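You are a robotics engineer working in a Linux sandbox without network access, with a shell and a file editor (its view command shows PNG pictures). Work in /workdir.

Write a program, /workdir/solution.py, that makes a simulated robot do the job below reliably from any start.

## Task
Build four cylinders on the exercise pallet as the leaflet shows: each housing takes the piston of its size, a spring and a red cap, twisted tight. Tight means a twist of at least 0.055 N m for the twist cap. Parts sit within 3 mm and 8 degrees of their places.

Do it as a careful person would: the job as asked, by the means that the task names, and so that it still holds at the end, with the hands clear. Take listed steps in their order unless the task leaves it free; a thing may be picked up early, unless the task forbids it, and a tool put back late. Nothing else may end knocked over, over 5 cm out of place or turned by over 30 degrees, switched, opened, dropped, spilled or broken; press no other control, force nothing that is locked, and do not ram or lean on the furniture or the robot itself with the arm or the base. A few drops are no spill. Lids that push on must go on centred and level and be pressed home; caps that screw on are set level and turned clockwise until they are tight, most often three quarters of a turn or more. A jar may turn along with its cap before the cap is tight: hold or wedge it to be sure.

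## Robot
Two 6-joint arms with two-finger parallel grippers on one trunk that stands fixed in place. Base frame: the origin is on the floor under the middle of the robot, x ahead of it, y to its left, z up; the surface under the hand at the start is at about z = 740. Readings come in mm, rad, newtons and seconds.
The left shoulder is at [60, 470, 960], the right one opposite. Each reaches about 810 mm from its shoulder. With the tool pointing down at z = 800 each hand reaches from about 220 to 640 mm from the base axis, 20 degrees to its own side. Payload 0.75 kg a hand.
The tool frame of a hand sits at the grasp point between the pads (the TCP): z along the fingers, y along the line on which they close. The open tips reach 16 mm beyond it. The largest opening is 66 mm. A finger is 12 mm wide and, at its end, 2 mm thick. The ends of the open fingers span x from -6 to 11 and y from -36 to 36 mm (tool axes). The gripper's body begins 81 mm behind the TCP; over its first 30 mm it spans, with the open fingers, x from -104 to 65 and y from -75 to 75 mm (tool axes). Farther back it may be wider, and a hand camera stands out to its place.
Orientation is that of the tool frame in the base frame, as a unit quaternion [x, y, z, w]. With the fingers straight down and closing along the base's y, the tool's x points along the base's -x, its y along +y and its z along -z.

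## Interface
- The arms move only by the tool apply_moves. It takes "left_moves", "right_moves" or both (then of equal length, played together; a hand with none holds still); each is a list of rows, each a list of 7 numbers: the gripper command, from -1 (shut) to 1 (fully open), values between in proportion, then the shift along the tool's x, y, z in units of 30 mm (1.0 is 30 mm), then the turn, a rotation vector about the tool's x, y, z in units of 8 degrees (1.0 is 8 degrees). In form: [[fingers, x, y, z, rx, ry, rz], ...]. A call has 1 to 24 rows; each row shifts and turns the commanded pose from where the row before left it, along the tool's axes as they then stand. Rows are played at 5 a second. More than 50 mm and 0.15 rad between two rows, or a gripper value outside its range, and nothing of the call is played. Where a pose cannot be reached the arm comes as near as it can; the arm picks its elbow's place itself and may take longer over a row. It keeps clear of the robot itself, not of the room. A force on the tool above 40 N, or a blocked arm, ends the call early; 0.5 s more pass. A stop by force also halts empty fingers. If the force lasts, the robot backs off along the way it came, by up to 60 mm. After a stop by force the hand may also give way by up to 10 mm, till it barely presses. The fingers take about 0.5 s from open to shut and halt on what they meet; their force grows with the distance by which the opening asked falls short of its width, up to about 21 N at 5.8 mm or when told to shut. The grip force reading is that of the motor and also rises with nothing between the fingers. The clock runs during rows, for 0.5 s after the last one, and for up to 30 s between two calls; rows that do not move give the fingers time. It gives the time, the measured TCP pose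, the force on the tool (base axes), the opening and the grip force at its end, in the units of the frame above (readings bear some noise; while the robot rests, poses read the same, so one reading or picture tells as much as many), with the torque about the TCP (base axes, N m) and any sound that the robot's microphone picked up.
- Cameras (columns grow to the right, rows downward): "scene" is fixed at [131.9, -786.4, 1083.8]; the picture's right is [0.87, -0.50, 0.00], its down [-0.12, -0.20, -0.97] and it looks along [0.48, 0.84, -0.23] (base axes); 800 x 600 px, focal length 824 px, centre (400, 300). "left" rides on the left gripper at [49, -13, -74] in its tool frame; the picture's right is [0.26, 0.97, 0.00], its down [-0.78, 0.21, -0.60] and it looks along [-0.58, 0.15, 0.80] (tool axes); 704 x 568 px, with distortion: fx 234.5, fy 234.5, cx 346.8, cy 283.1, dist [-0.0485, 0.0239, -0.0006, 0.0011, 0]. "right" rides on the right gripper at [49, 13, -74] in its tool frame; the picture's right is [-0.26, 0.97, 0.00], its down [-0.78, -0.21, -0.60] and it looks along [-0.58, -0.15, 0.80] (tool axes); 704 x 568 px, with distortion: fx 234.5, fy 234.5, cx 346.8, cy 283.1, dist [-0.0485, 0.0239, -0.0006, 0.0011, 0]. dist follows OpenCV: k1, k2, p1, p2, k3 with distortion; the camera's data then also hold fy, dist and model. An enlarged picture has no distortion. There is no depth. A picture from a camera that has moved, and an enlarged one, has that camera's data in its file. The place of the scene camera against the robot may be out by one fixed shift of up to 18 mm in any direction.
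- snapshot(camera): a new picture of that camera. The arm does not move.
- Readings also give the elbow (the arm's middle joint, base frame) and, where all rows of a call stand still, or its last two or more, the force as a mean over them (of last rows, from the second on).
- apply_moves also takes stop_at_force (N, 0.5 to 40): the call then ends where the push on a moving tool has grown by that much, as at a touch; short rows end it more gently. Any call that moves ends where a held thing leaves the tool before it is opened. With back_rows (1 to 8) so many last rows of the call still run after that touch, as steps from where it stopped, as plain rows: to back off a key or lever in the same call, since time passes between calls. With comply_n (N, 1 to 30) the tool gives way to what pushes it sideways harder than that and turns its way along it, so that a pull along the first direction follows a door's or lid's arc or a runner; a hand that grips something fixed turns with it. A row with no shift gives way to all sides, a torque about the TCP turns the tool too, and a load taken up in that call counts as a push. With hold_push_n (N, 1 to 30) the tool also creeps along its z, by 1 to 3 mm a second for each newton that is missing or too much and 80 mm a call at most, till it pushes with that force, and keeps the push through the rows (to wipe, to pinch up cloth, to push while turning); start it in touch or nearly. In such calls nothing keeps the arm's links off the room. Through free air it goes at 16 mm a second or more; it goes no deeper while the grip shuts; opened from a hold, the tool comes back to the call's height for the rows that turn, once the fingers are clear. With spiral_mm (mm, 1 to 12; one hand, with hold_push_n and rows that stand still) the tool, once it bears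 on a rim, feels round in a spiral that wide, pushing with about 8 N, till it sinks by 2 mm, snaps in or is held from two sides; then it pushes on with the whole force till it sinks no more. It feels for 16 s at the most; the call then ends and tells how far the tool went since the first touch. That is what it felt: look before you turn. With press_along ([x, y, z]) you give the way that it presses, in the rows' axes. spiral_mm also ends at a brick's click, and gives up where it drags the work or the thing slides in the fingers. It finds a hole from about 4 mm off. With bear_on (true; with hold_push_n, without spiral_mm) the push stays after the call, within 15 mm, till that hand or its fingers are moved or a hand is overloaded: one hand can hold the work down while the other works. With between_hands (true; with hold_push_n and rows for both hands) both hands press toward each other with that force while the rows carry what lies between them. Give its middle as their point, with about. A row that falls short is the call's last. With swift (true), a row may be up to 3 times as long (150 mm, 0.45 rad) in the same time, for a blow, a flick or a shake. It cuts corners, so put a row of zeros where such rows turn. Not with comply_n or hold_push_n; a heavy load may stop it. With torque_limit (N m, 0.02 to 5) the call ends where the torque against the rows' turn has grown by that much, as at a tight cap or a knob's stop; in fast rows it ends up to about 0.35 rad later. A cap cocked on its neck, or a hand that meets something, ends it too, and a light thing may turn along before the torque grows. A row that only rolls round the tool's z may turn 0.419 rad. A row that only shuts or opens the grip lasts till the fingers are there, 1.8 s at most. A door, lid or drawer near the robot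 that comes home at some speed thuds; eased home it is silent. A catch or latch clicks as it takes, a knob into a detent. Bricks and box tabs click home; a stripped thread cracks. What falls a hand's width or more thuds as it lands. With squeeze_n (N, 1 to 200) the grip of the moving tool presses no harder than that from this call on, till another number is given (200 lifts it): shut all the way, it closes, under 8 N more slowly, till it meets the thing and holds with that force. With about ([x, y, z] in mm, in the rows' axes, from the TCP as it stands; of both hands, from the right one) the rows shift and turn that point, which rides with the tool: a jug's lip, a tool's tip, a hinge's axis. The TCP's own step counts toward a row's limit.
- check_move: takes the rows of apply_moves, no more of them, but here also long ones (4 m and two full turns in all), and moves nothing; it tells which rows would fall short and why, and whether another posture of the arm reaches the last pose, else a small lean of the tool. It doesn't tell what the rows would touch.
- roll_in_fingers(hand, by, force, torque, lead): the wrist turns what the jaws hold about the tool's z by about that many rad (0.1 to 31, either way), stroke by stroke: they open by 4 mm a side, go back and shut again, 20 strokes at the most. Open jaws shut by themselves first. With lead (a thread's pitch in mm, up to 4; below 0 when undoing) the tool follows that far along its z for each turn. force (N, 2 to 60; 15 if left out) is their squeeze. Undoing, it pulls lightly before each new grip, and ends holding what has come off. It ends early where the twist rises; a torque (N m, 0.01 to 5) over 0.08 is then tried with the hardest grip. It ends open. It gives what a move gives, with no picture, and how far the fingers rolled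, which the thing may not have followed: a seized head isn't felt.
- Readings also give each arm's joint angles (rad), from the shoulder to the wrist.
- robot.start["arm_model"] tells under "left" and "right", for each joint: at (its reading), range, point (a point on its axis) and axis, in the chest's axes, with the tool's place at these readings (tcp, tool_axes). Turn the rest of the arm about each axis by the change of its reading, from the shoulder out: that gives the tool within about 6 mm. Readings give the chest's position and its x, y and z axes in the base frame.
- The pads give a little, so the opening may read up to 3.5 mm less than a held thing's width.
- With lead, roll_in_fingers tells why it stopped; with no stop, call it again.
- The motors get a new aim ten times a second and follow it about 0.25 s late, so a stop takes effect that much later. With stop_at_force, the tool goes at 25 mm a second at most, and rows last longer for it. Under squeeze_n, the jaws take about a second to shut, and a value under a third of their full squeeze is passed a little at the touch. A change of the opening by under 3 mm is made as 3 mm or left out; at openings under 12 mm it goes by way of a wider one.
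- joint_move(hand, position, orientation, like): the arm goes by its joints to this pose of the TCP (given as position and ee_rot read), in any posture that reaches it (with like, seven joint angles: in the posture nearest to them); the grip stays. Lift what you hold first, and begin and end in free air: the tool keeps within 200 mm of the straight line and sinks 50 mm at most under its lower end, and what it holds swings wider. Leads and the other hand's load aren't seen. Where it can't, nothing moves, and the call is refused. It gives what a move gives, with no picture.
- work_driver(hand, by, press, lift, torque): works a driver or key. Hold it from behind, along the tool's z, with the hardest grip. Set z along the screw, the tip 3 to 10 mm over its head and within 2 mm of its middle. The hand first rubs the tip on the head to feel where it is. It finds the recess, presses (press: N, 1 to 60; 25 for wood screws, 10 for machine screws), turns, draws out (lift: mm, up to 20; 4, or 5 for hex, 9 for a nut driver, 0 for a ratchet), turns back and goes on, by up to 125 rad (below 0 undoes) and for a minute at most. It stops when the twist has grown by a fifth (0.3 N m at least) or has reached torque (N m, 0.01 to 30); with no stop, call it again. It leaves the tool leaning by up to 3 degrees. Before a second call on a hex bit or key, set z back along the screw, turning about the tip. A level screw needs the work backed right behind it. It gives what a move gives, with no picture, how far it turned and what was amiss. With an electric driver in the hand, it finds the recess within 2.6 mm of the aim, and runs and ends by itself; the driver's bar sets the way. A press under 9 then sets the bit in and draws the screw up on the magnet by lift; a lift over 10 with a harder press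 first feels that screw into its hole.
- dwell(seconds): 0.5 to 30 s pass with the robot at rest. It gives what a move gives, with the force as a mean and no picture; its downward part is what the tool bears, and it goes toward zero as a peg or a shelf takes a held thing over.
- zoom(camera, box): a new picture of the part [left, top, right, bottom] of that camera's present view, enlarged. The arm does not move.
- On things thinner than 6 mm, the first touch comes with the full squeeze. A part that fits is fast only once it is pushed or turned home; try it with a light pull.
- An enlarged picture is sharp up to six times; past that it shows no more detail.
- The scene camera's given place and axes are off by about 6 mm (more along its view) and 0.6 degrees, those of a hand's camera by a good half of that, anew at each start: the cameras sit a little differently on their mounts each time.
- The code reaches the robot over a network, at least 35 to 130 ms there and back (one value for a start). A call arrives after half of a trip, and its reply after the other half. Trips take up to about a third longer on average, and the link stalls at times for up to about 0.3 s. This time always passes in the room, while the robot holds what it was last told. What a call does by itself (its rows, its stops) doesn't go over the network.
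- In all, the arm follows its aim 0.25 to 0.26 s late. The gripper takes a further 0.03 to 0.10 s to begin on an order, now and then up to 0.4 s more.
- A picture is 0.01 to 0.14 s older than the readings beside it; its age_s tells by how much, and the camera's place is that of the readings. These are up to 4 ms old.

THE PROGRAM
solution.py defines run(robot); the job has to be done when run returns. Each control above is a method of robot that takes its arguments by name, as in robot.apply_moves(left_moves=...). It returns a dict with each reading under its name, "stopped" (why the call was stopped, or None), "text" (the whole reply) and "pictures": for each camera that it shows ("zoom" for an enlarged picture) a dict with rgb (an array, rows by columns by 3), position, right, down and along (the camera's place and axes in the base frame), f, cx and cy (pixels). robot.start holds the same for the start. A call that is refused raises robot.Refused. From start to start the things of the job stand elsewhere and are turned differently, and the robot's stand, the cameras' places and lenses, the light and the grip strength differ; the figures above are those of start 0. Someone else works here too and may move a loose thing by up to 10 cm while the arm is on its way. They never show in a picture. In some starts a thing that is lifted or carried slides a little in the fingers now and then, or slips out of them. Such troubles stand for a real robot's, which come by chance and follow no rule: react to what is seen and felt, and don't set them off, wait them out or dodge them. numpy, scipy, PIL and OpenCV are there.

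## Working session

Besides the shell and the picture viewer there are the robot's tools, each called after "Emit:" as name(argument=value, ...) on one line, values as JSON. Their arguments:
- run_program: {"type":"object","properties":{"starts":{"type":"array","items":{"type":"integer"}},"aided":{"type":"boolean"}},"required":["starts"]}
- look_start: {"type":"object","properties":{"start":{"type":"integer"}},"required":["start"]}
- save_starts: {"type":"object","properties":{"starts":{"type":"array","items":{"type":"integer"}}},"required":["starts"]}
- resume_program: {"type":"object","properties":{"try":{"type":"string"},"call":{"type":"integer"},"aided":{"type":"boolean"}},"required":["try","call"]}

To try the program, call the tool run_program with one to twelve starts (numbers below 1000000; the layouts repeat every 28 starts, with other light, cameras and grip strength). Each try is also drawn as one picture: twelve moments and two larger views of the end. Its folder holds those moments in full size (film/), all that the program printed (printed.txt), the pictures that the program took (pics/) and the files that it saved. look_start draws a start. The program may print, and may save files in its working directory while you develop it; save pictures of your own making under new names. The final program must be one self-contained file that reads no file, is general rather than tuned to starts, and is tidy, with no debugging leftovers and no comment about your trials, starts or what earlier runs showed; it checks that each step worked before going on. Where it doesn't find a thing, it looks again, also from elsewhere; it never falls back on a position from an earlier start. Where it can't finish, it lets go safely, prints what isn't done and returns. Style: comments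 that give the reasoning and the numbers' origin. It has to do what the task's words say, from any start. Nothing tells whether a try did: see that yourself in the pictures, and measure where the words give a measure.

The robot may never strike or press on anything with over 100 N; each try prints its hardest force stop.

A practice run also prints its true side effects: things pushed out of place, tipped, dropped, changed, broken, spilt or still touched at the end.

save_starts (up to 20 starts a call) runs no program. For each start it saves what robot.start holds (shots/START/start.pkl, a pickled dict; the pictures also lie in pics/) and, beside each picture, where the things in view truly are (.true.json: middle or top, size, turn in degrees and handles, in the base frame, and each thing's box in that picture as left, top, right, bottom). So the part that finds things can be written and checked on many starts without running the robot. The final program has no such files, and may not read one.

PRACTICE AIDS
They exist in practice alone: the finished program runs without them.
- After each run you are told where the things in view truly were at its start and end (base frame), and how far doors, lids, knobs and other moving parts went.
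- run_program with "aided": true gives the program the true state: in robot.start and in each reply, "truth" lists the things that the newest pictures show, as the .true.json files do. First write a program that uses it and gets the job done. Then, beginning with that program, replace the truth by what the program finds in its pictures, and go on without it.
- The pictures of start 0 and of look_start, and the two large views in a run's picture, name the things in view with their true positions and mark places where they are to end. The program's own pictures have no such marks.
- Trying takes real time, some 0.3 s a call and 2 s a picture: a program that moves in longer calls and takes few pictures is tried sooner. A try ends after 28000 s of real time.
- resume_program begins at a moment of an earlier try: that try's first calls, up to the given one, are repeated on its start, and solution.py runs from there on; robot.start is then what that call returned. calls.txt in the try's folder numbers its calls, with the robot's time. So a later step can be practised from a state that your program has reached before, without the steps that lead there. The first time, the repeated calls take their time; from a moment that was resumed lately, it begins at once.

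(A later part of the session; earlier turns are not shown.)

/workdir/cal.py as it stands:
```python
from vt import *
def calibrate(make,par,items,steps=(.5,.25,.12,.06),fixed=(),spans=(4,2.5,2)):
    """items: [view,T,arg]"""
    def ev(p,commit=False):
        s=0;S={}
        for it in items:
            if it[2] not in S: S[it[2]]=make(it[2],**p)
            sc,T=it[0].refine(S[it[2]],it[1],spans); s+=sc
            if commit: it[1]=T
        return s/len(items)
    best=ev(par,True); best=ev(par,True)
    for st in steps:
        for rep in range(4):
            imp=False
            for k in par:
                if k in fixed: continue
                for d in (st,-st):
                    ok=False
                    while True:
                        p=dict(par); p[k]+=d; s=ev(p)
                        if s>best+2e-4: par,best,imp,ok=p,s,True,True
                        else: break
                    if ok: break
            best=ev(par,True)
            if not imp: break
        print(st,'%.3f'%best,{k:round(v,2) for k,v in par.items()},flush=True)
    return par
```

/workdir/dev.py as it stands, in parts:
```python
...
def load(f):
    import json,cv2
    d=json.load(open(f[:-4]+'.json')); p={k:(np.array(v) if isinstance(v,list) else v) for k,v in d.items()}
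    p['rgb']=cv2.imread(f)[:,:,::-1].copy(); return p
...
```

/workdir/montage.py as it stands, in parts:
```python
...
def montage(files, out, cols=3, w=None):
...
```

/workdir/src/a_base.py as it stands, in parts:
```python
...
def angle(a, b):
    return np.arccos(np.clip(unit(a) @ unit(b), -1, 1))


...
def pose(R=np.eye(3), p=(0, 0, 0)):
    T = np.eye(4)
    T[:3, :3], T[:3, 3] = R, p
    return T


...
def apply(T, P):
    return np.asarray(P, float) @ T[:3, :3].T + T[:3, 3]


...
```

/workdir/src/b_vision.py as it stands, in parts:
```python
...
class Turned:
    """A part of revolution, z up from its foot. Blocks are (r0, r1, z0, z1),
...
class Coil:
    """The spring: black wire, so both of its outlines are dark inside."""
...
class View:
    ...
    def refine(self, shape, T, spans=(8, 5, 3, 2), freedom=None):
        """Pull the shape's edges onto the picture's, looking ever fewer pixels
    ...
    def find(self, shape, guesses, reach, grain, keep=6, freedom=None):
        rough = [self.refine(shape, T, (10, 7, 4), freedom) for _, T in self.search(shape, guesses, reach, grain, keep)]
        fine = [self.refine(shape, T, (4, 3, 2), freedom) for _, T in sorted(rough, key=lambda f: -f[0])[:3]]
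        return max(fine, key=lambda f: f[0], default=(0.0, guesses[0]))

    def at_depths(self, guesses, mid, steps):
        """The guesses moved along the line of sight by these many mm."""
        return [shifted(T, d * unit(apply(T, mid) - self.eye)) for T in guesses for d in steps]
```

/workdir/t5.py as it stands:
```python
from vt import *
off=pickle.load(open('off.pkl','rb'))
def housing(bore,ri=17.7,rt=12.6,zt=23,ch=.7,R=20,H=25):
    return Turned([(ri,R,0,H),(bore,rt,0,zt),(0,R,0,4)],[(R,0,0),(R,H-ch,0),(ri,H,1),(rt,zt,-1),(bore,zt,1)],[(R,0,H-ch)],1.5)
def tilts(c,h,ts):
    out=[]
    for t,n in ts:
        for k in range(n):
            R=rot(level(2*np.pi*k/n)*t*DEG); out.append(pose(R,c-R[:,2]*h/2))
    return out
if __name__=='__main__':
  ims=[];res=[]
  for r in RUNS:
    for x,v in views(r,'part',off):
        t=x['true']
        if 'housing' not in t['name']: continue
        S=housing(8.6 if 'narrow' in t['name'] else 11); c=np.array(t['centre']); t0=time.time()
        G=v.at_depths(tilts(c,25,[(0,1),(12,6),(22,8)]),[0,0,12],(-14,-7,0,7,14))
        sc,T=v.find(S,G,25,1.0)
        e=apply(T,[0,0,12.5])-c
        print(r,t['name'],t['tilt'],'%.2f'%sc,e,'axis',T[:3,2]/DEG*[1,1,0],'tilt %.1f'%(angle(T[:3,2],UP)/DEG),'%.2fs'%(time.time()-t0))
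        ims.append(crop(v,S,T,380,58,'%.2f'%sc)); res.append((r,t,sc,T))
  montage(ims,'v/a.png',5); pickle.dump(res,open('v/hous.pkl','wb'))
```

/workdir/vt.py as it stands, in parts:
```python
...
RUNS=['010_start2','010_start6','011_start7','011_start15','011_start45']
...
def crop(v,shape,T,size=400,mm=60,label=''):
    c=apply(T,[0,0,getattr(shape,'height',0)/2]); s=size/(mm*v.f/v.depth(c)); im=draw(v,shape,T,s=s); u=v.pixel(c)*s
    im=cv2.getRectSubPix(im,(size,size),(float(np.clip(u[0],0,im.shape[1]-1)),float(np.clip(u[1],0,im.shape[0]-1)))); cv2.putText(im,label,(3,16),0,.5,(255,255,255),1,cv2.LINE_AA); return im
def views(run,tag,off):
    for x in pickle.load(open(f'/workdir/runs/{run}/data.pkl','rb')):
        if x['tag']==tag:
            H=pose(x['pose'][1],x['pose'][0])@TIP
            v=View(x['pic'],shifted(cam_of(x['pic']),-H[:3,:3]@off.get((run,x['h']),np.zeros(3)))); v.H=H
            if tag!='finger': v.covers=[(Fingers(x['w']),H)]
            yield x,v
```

View /workdir/v/a.png

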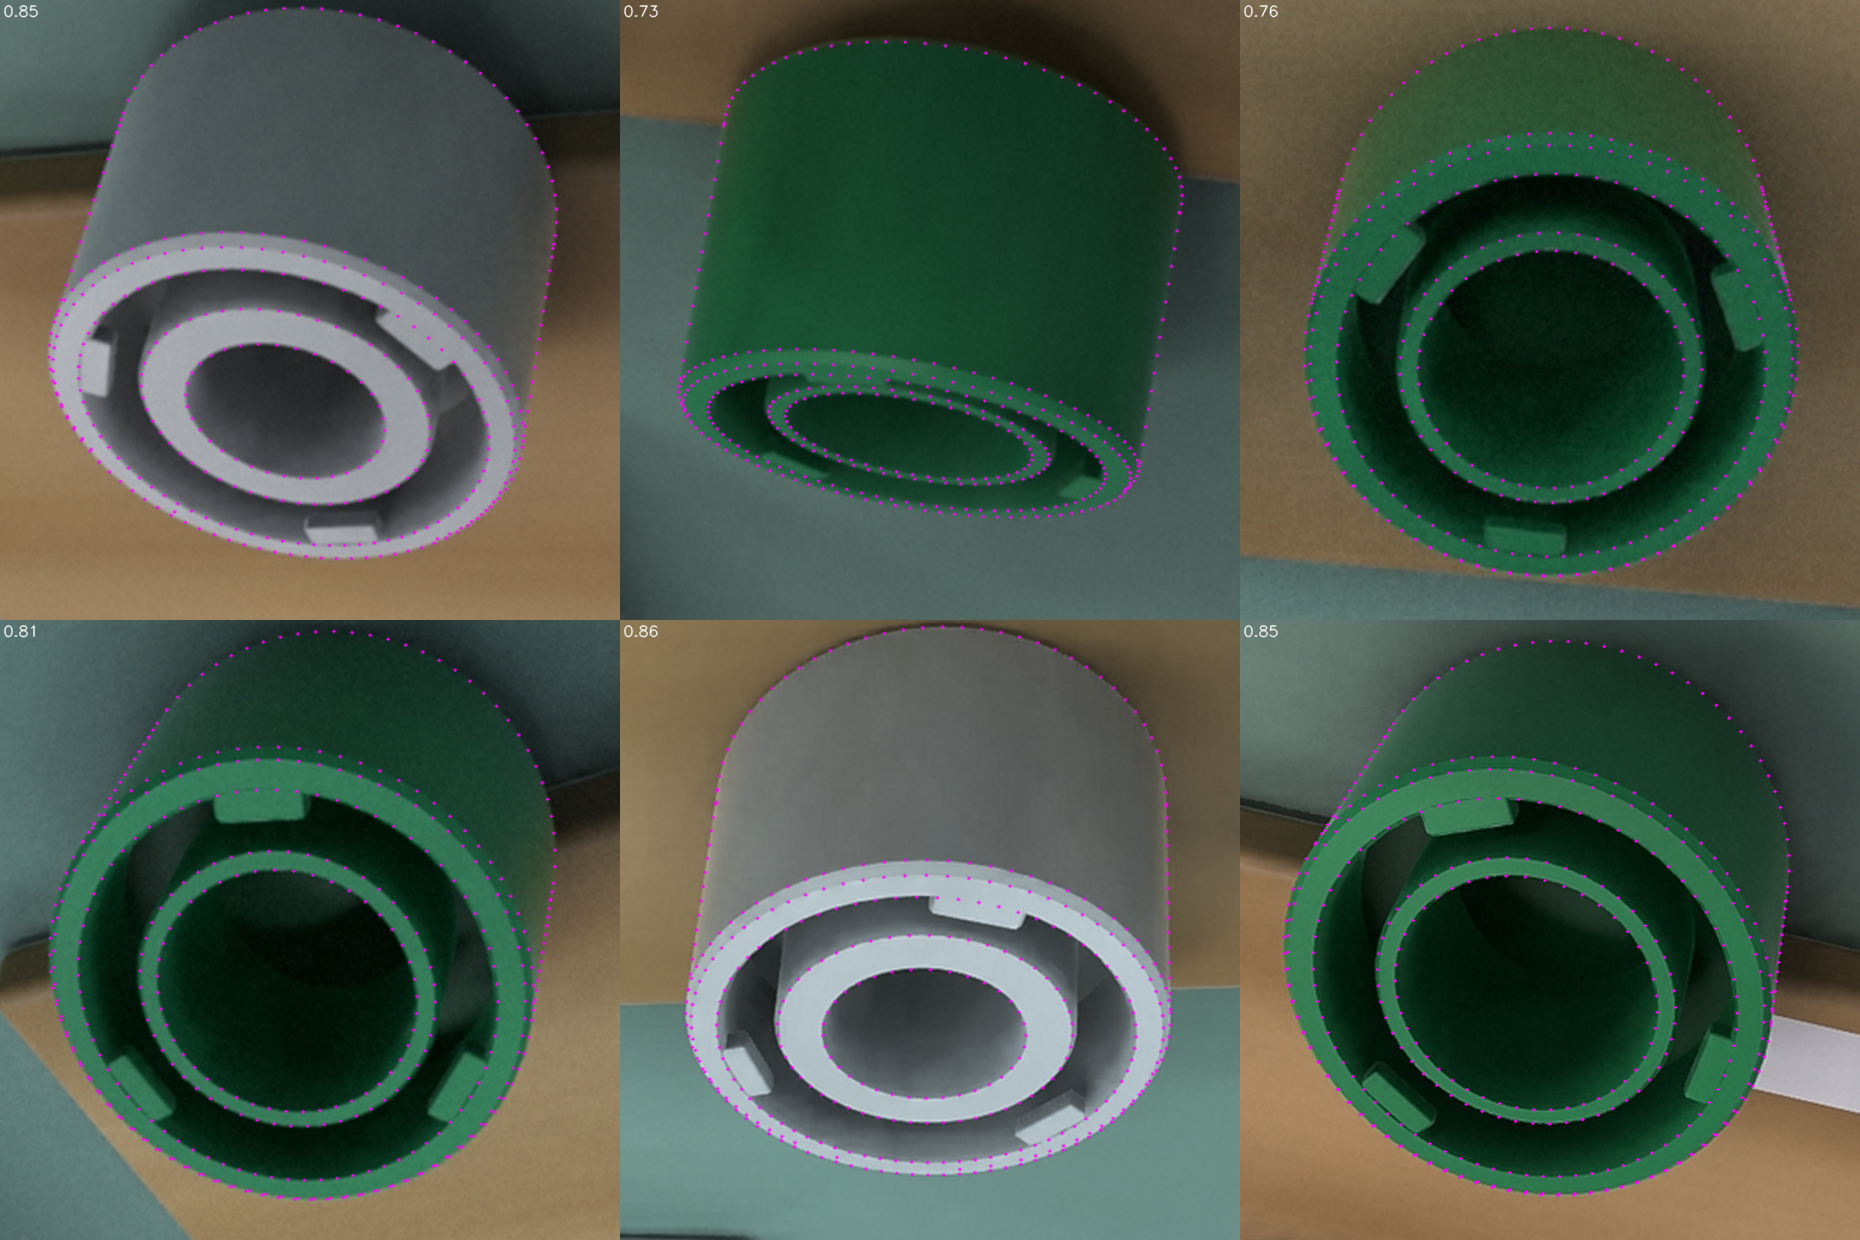

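View /workdir/v/p_piston.png

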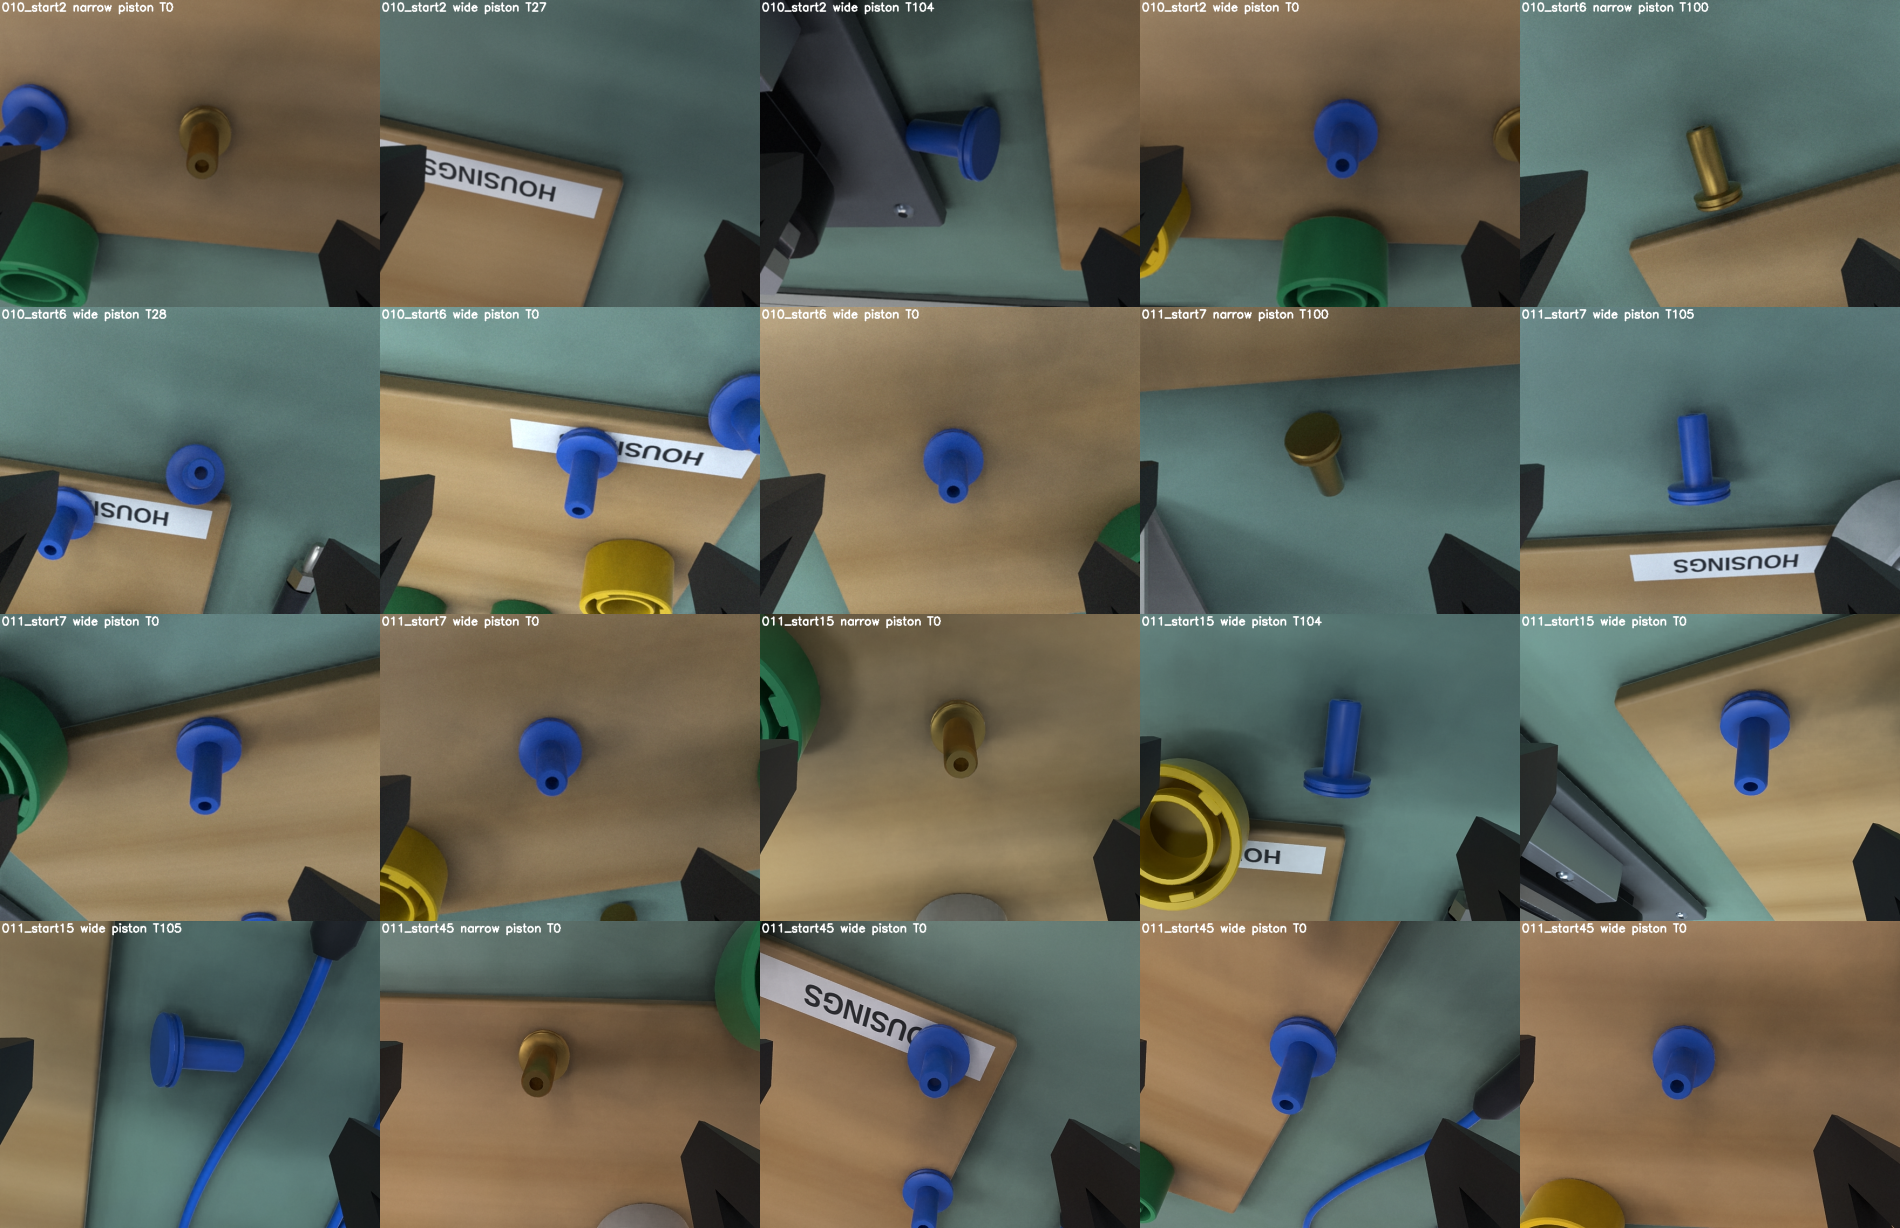

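View /workdir/v/p_spring.png

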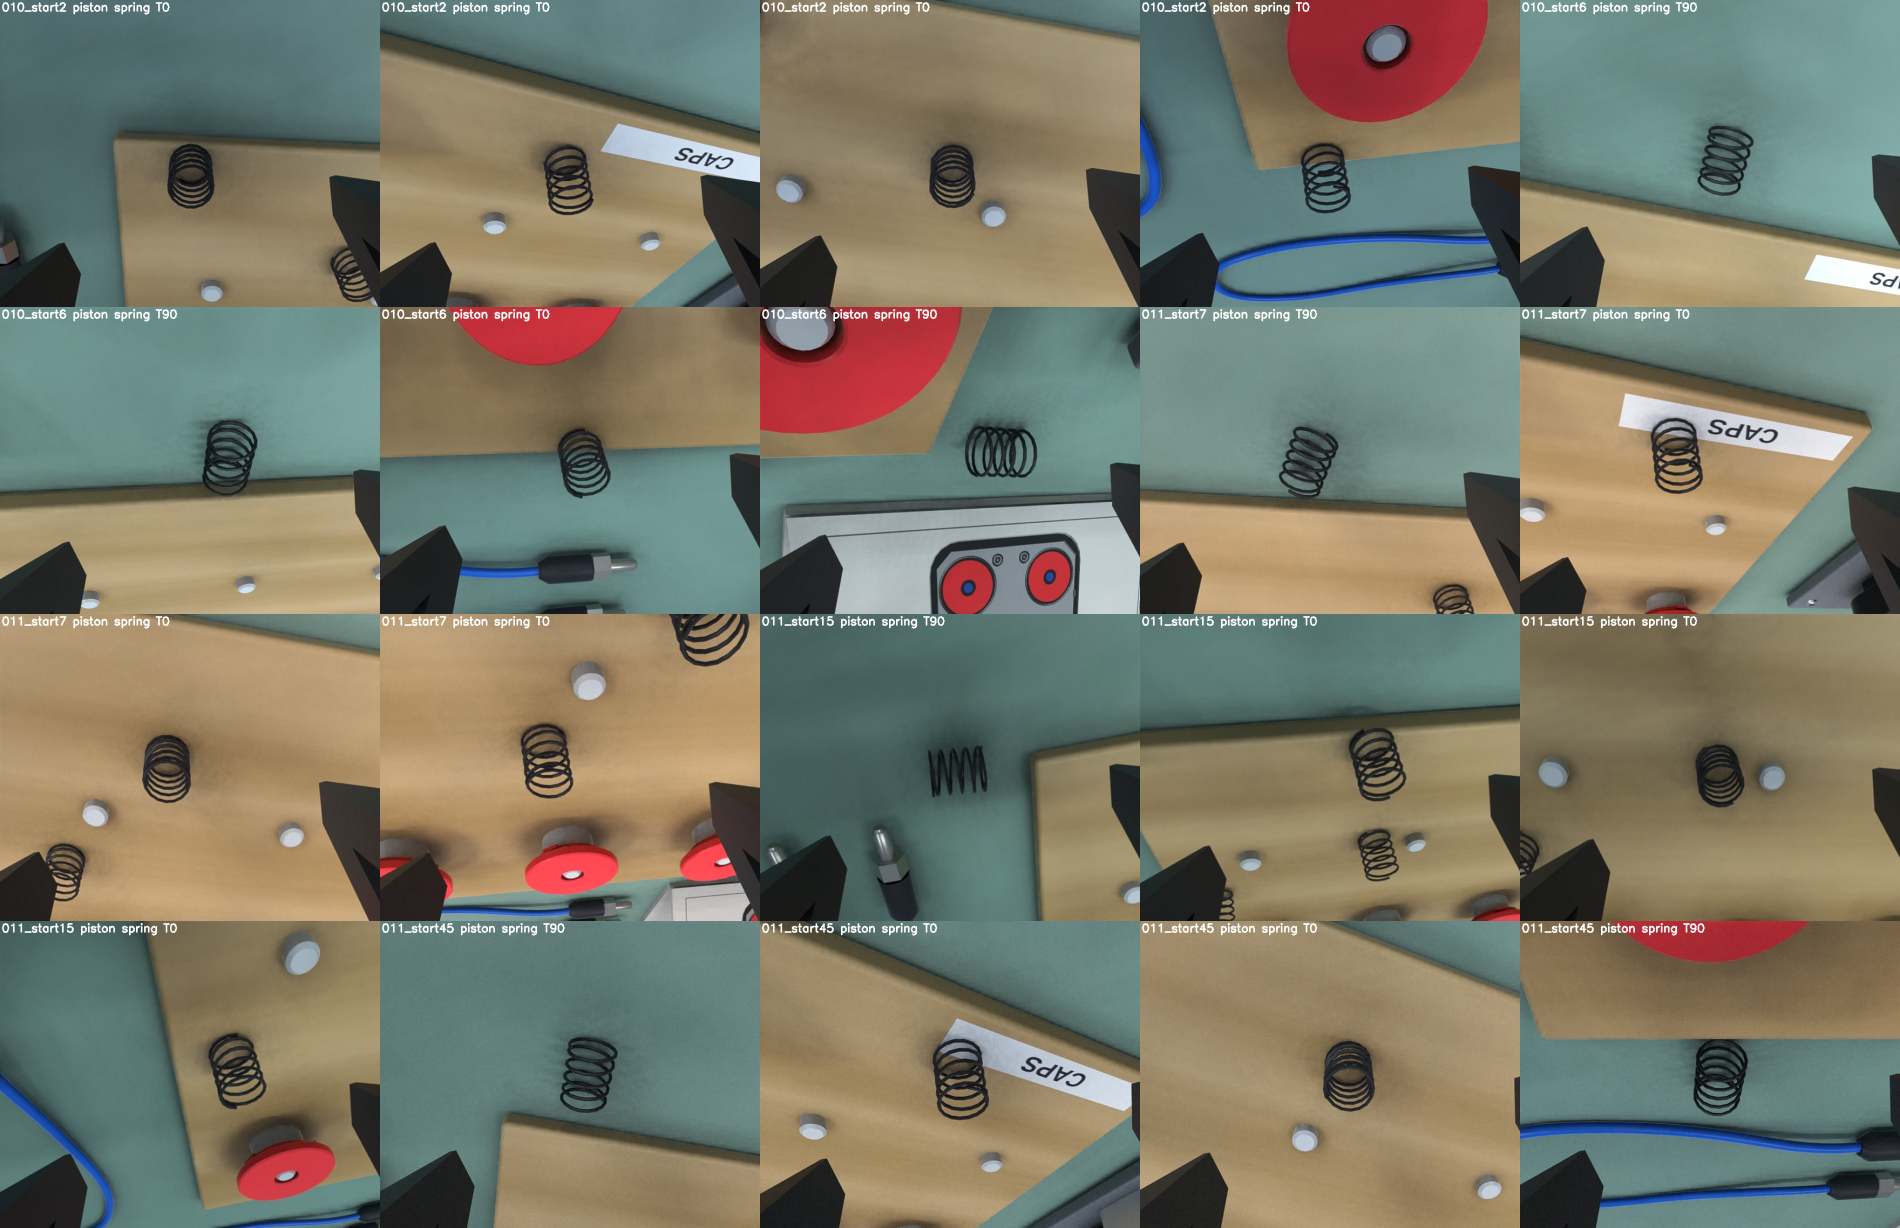

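View /workdir/v/p_cap.png

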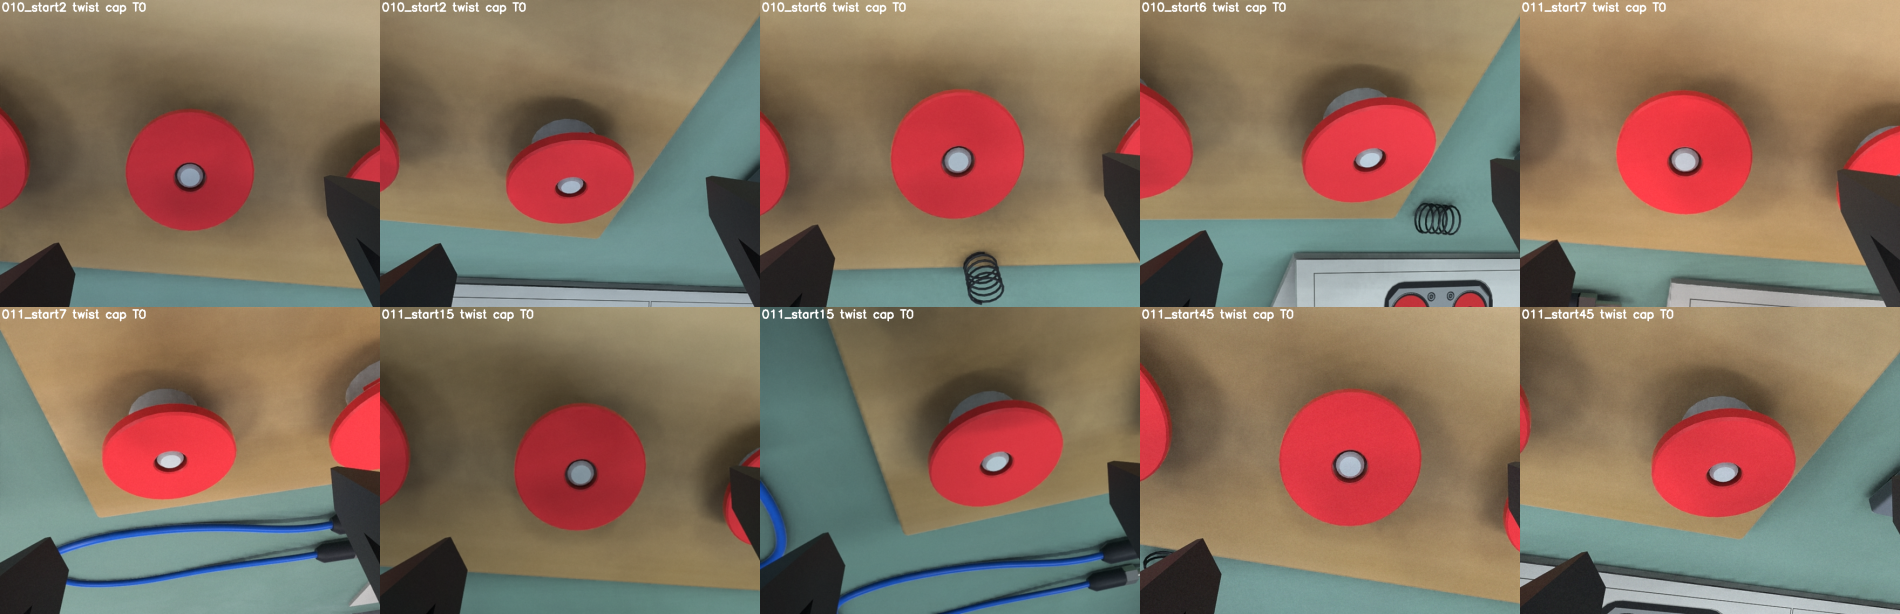

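```bash
cd /workdir && cat > t7.py <<'EOF'
from cal import *
from t5 import tilts
off=pickle.load(open('off.pkl','rb'))
def make(narrow,rw,rn,rr,H,d,z0,rh,ch):
    r=rn if narrow else rw
    return Turned([(0,r,z0,d),(0,rr,0,H-ch),(0,rr-ch,0,H)],[(r,z0,0),(r,d,0),(rr,H-ch,0),(rh,H,1),(rr,d,0)],[(r,z0,d),(rr,d,H-ch)],0.9)
par=dict(rw=9.7,rn=7.8,rr=4.2,H=24,d=4,z0=.4,rh=2,ch=.6)
items=[];ims=[]
for r in RUNS:
    for x,v in views(r,'part',off):
        t=x['true']
        if 'piston' not in t['name'] or 'spring' in t['name']: continue
        a='narrow' in t['name']; S=make(a,**par); c=np.array(t['centre']); t0=time.time()
        G=v.at_depths(tilts(c,24,[(0,1),(14,6),(28,10),(103,24)]),[0,0,12],(-12,-4,4,12))
        sc,T=v.find(S,G,25,.7)
        print(r,t['name'],t['tilt'],'%.2f'%sc,apply(T,[0,0,12])-c,'axis',T[:3,2]/DEG*[1,1,0],'tilt %.1f'%(angle(T[:3,2],UP)/DEG),'%.2fs'%(time.time()-t0))
        if norm(apply(T,[0,0,12])-c)<16 and abs(angle(T[:3,2],UP)/DEG-t['tilt'])<10: items.append([v,T,a])
par=calibrate(make,par,items,fixed=('H',))
montage([crop(v,make(a,**par),T,380,34,'%.2f'%v.refine(make(a,**par),T,(2,))[0]) for v,T,a in items],'v/a.png',5)
for v,T,a in items: print(apply(T,[0,0,12.]),T[:3,2]/DEG)
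EOF
cat > t8.py <<'EOF'
from cal import *
from t5 import tilts
off=pickle.load(open('off.pkl','rb'))
items=[];ims=[]
vs=[(r,x,v) for r in RUNS for x,v in views(r,'part',off) if 'spring' in x['true']['name']]
for sense in (1,-1):
  for turns,dead in ((5,0.01),(5.5,.5),(6,.5),(5,.5),(5.5,.01),(6,1),(6,.01)):
    S=Coil(turns=turns,dead=dead,sense=sense); out=[]
    for r,x,v in vs[:8]:
        t=x['true']; c=np.array(t['centre'])
        G=tilts(c,17,[(0,1)] if t['tilt']<5 else [(90,24)]); G=[T@pose(rot(UP*a)) for T in G for a in np.arange(6)*np.pi/3]
        sc,T=v.find(S,v.at_depths(G,[0,0,8.5],(-8,0,8)),20,.5); out.append(sc)
    print(sense,turns,dead,np.array(out),np.mean(out),flush=True)
EOF
(python3 t7.py > v/t7.txt &  python3 t8.py > v/t8.txt; wait); cat v/t7.txt v/t8.txt
```

```text
010_start2 narrow piston 0 0.68 [0.38 1.21 2.37] axis [-1.23 -2.65  0.  ] tilt 2.9 0.21s
010_start2 wide piston 27 0.46 [ 7.13 -0.95 19.9 ] axis [  0.5  -56.47  -0.  ] tilt 99.7 0.22s
010_start2 wide piston 104 0.60 [-2.94 -2.94  1.79] axis [ -4.09 -54.91  -0.  ] tilt 106.1 0.22s
010_start2 wide piston 0 0.65 [1.3  1.33 0.47] axis [-0.85 -2.48  0.  ] tilt 2.6 0.23s
010_start6 narrow piston 100 0.71 [-0.3  -3.74  2.64] axis [-56.38   1.67  -0.  ] tilt 100.1 0.21s
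010_start6 wide piston 28 0.73 [ 2.13 -0.44  2.53] axis [-27.09  -0.23   0.  ] tilt 28.2 0.23s
010_start6 wide piston 0 0.76 [1.4  1.93 4.07] axis [-0.82 -0.57  0.  ] tilt 1.0 0.22s
010_start6 wide piston 0 0.70 [ 0.97 -2.29  1.61] axis [-0.94  1.64  0.  ] tilt 1.9 0.23s
011_start7 narrow piston 100 0.62 [0.57 1.39 0.21] axis [54.69 13.98 -0.  ] tilt 99.9 0.20s
011_start7 wide piston 105 0.67 [-0.8  -0.79  1.75] axis [-55.24  -7.96  -0.  ] tilt 103.1 0.23s
011_start7 wide piston 0 0.74 [2.81 8.49 0.57] axis [1.46 2.91 0.  ] tilt 3.3 0.22s
011_start7 wide piston 0 0.66 [-0.92 -2.    1.81] axis [1.12 4.49 0.  ] tilt 4.6 0.23s
011_start15 narrow piston 0 0.73 [-2.4   0.06  3.07] axis [1.23 3.08 0.  ] tilt 3.3 0.21s
011_start15 wide piston 104 0.72 [-0.29  0.63  0.82] axis [-55.66  -4.69  -0.  ] tilt 102.9 0.22s
011_start15 wide piston 0 0.75 [2.81 8.29 0.82] axis [1.98 1.69 0.  ] tilt 2.6 0.22s
011_start15 wide piston 105 0.64 [-0.4   0.43  1.27] axis [-2.06 54.51 -0.  ] tilt 107.8 0.22s
011_start45 narrow piston 0 0.75 [ 2.57 -4.36  3.51] axis [-5.77 -1.75  0.  ] tilt 6.0 0.21s
011_start45 wide piston 0 0.67 [3.14 1.13 1.68] axis [-4.43 -3.37  0.  ] tilt 5.6 0.22s
011_start45 wide piston 0 0.77 [-0.33 -4.23  8.13] axis [-3.73 -5.18  0.  ] tilt 6.4 0.22s
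011_start45 wide piston 0 0.72 [ 4.6  -4.65  0.64] axis [-5.24 -2.26  0.  ] tilt 5.7 0.22s
0.5 0.697 {'rw': 9.7, 'rn': 7.8, 'rr': 4.2, 'H': 24, 'd': 4, 'z0': 0.4, 'rh': 2, 'ch': 0.6}
0.25 0.716 {'rw': 9.45, 'rn': 7.8, 'rr': 4.2, 'H': 24, 'd': 3.75, 'z0': 0.4, 'rh': 1.75, 'ch': 0.85}
0.12 0.729 {'rw': 9.57, 'rn': 7.68, 'rr': 4.2, 'H': 24, 'd': 3.87, 'z0': 0.52, 'rh': 1.87, 'ch': 0.61}
0.06 0.729 {'rw': 9.57, 'rn': 7.68, 'rr': 4.2, 'H': 24, 'd': 3.87, 'z0': 0.52, 'rh': 1.87, 'ch': 0.61}
[620.88 330.17 763.5 ] [-1.47 -2.55 57.22]
[585.6  130.29 749.25] [ -3.09 -54.7  -16.78]
[621.54 277.34 762.15] [-1.29 -2.51 57.23]
[457.48 209.34 749.03] [-56.45   1.8   -9.65]
[457.1  438.58 759.26] [-27.78   0.54  50.11]
[483.49 399.92 764.85] [-1.72 -0.48 57.27]
[597.16 234.87 763.29] [-1.36  1.63 57.26]
[690.7  282.44 747.24] [ 54.72  13.66 -10.09]
[433.98 382.22 749.12] [-55.29  -7.99 -12.73]
[477.79 272.76 761.62] [ 0.64  3.06 57.21]
[600.32 260.15 763.71] [ 0.71  4.37 57.12]
[549.98 278.15 764.54] [ 0.7   3.03 57.21]
[433.45 433.57 748.29] [-55.71  -4.75 -12.5 ]
[483.85 206.63 761.81] [ 1.12  1.93 57.25]
[550.13 467.34 749.42] [ -1.81  54.3  -18.2 ]
[484.01 313.77 764.72] [-5.97 -1.7  56.96]
[477.3  466.93 763.44] [-4.87 -3.45 56.98]
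[523.65 477.65 769.  ] [-4.58 -5.16 56.88]
[596.77 275.51 762.35] [-5.63 -2.13 56.98]
1 5 0.01 [0.58 0.47 0.57 0.46 0.43 0.48 0.54 0.44] 0.4969589124888346
1 5.5 0.5 [0.58 0.53 0.61 0.54 0.51 0.53 0.58 0.43] 0.5386800495898267
1 6 0.5 [0.5  0.4  0.52 0.39 0.42 0.41 0.44 0.41] 0.43739970993116195
1 5 0.5 [0.64 0.75 0.65 0.77 0.77 0.66 0.69 0.74] 0.7097429467185093
1 5.5 0.01 [0.5  0.4  0.52 0.42 0.4  0.41 0.43 0.38] 0.4334207636730079
1 6 1 [0.58 0.61 0.6  0.6  0.54 0.56 0.61 0.57] 0.5824755777344712
1 6 0.01 [0.41 0.42 0.43 0.44 0.38 0.42 0.36 0.4 ] 0.40745461328601473
-1 5 0.01 [0.53 0.39 0.53 0.45 0.43 0.43 0.49 0.46] 0.4628639729382509
-1 5.5 0.5 [0.51 0.4  0.53 0.42 0.43 0.43 0.49 0.45] 0.45670010423068497
-1 6 0.5 [0.46 0.38 0.49 0.4  0.37 0.4  0.4  0.43] 0.41669651665765844
-1 5 0.5 [0.53 0.51 0.57 0.49 0.45 0.47 0.56 0.45] 0.5022101075493551
-1 5.5 0.01 [0.48 0.4  0.49 0.37 0.37 0.4  0.36 0.4 ] 0.41013255130466203
-1 6 1 [0.49 0.44 0.53 0.42 0.41 0.44 0.49 0.44] 0.4576054816966584
-1 6 0.01 [0.4  0.36 0.39 0.35 0.35 0.38 0.4  0.35] 0.3735793736887419
```

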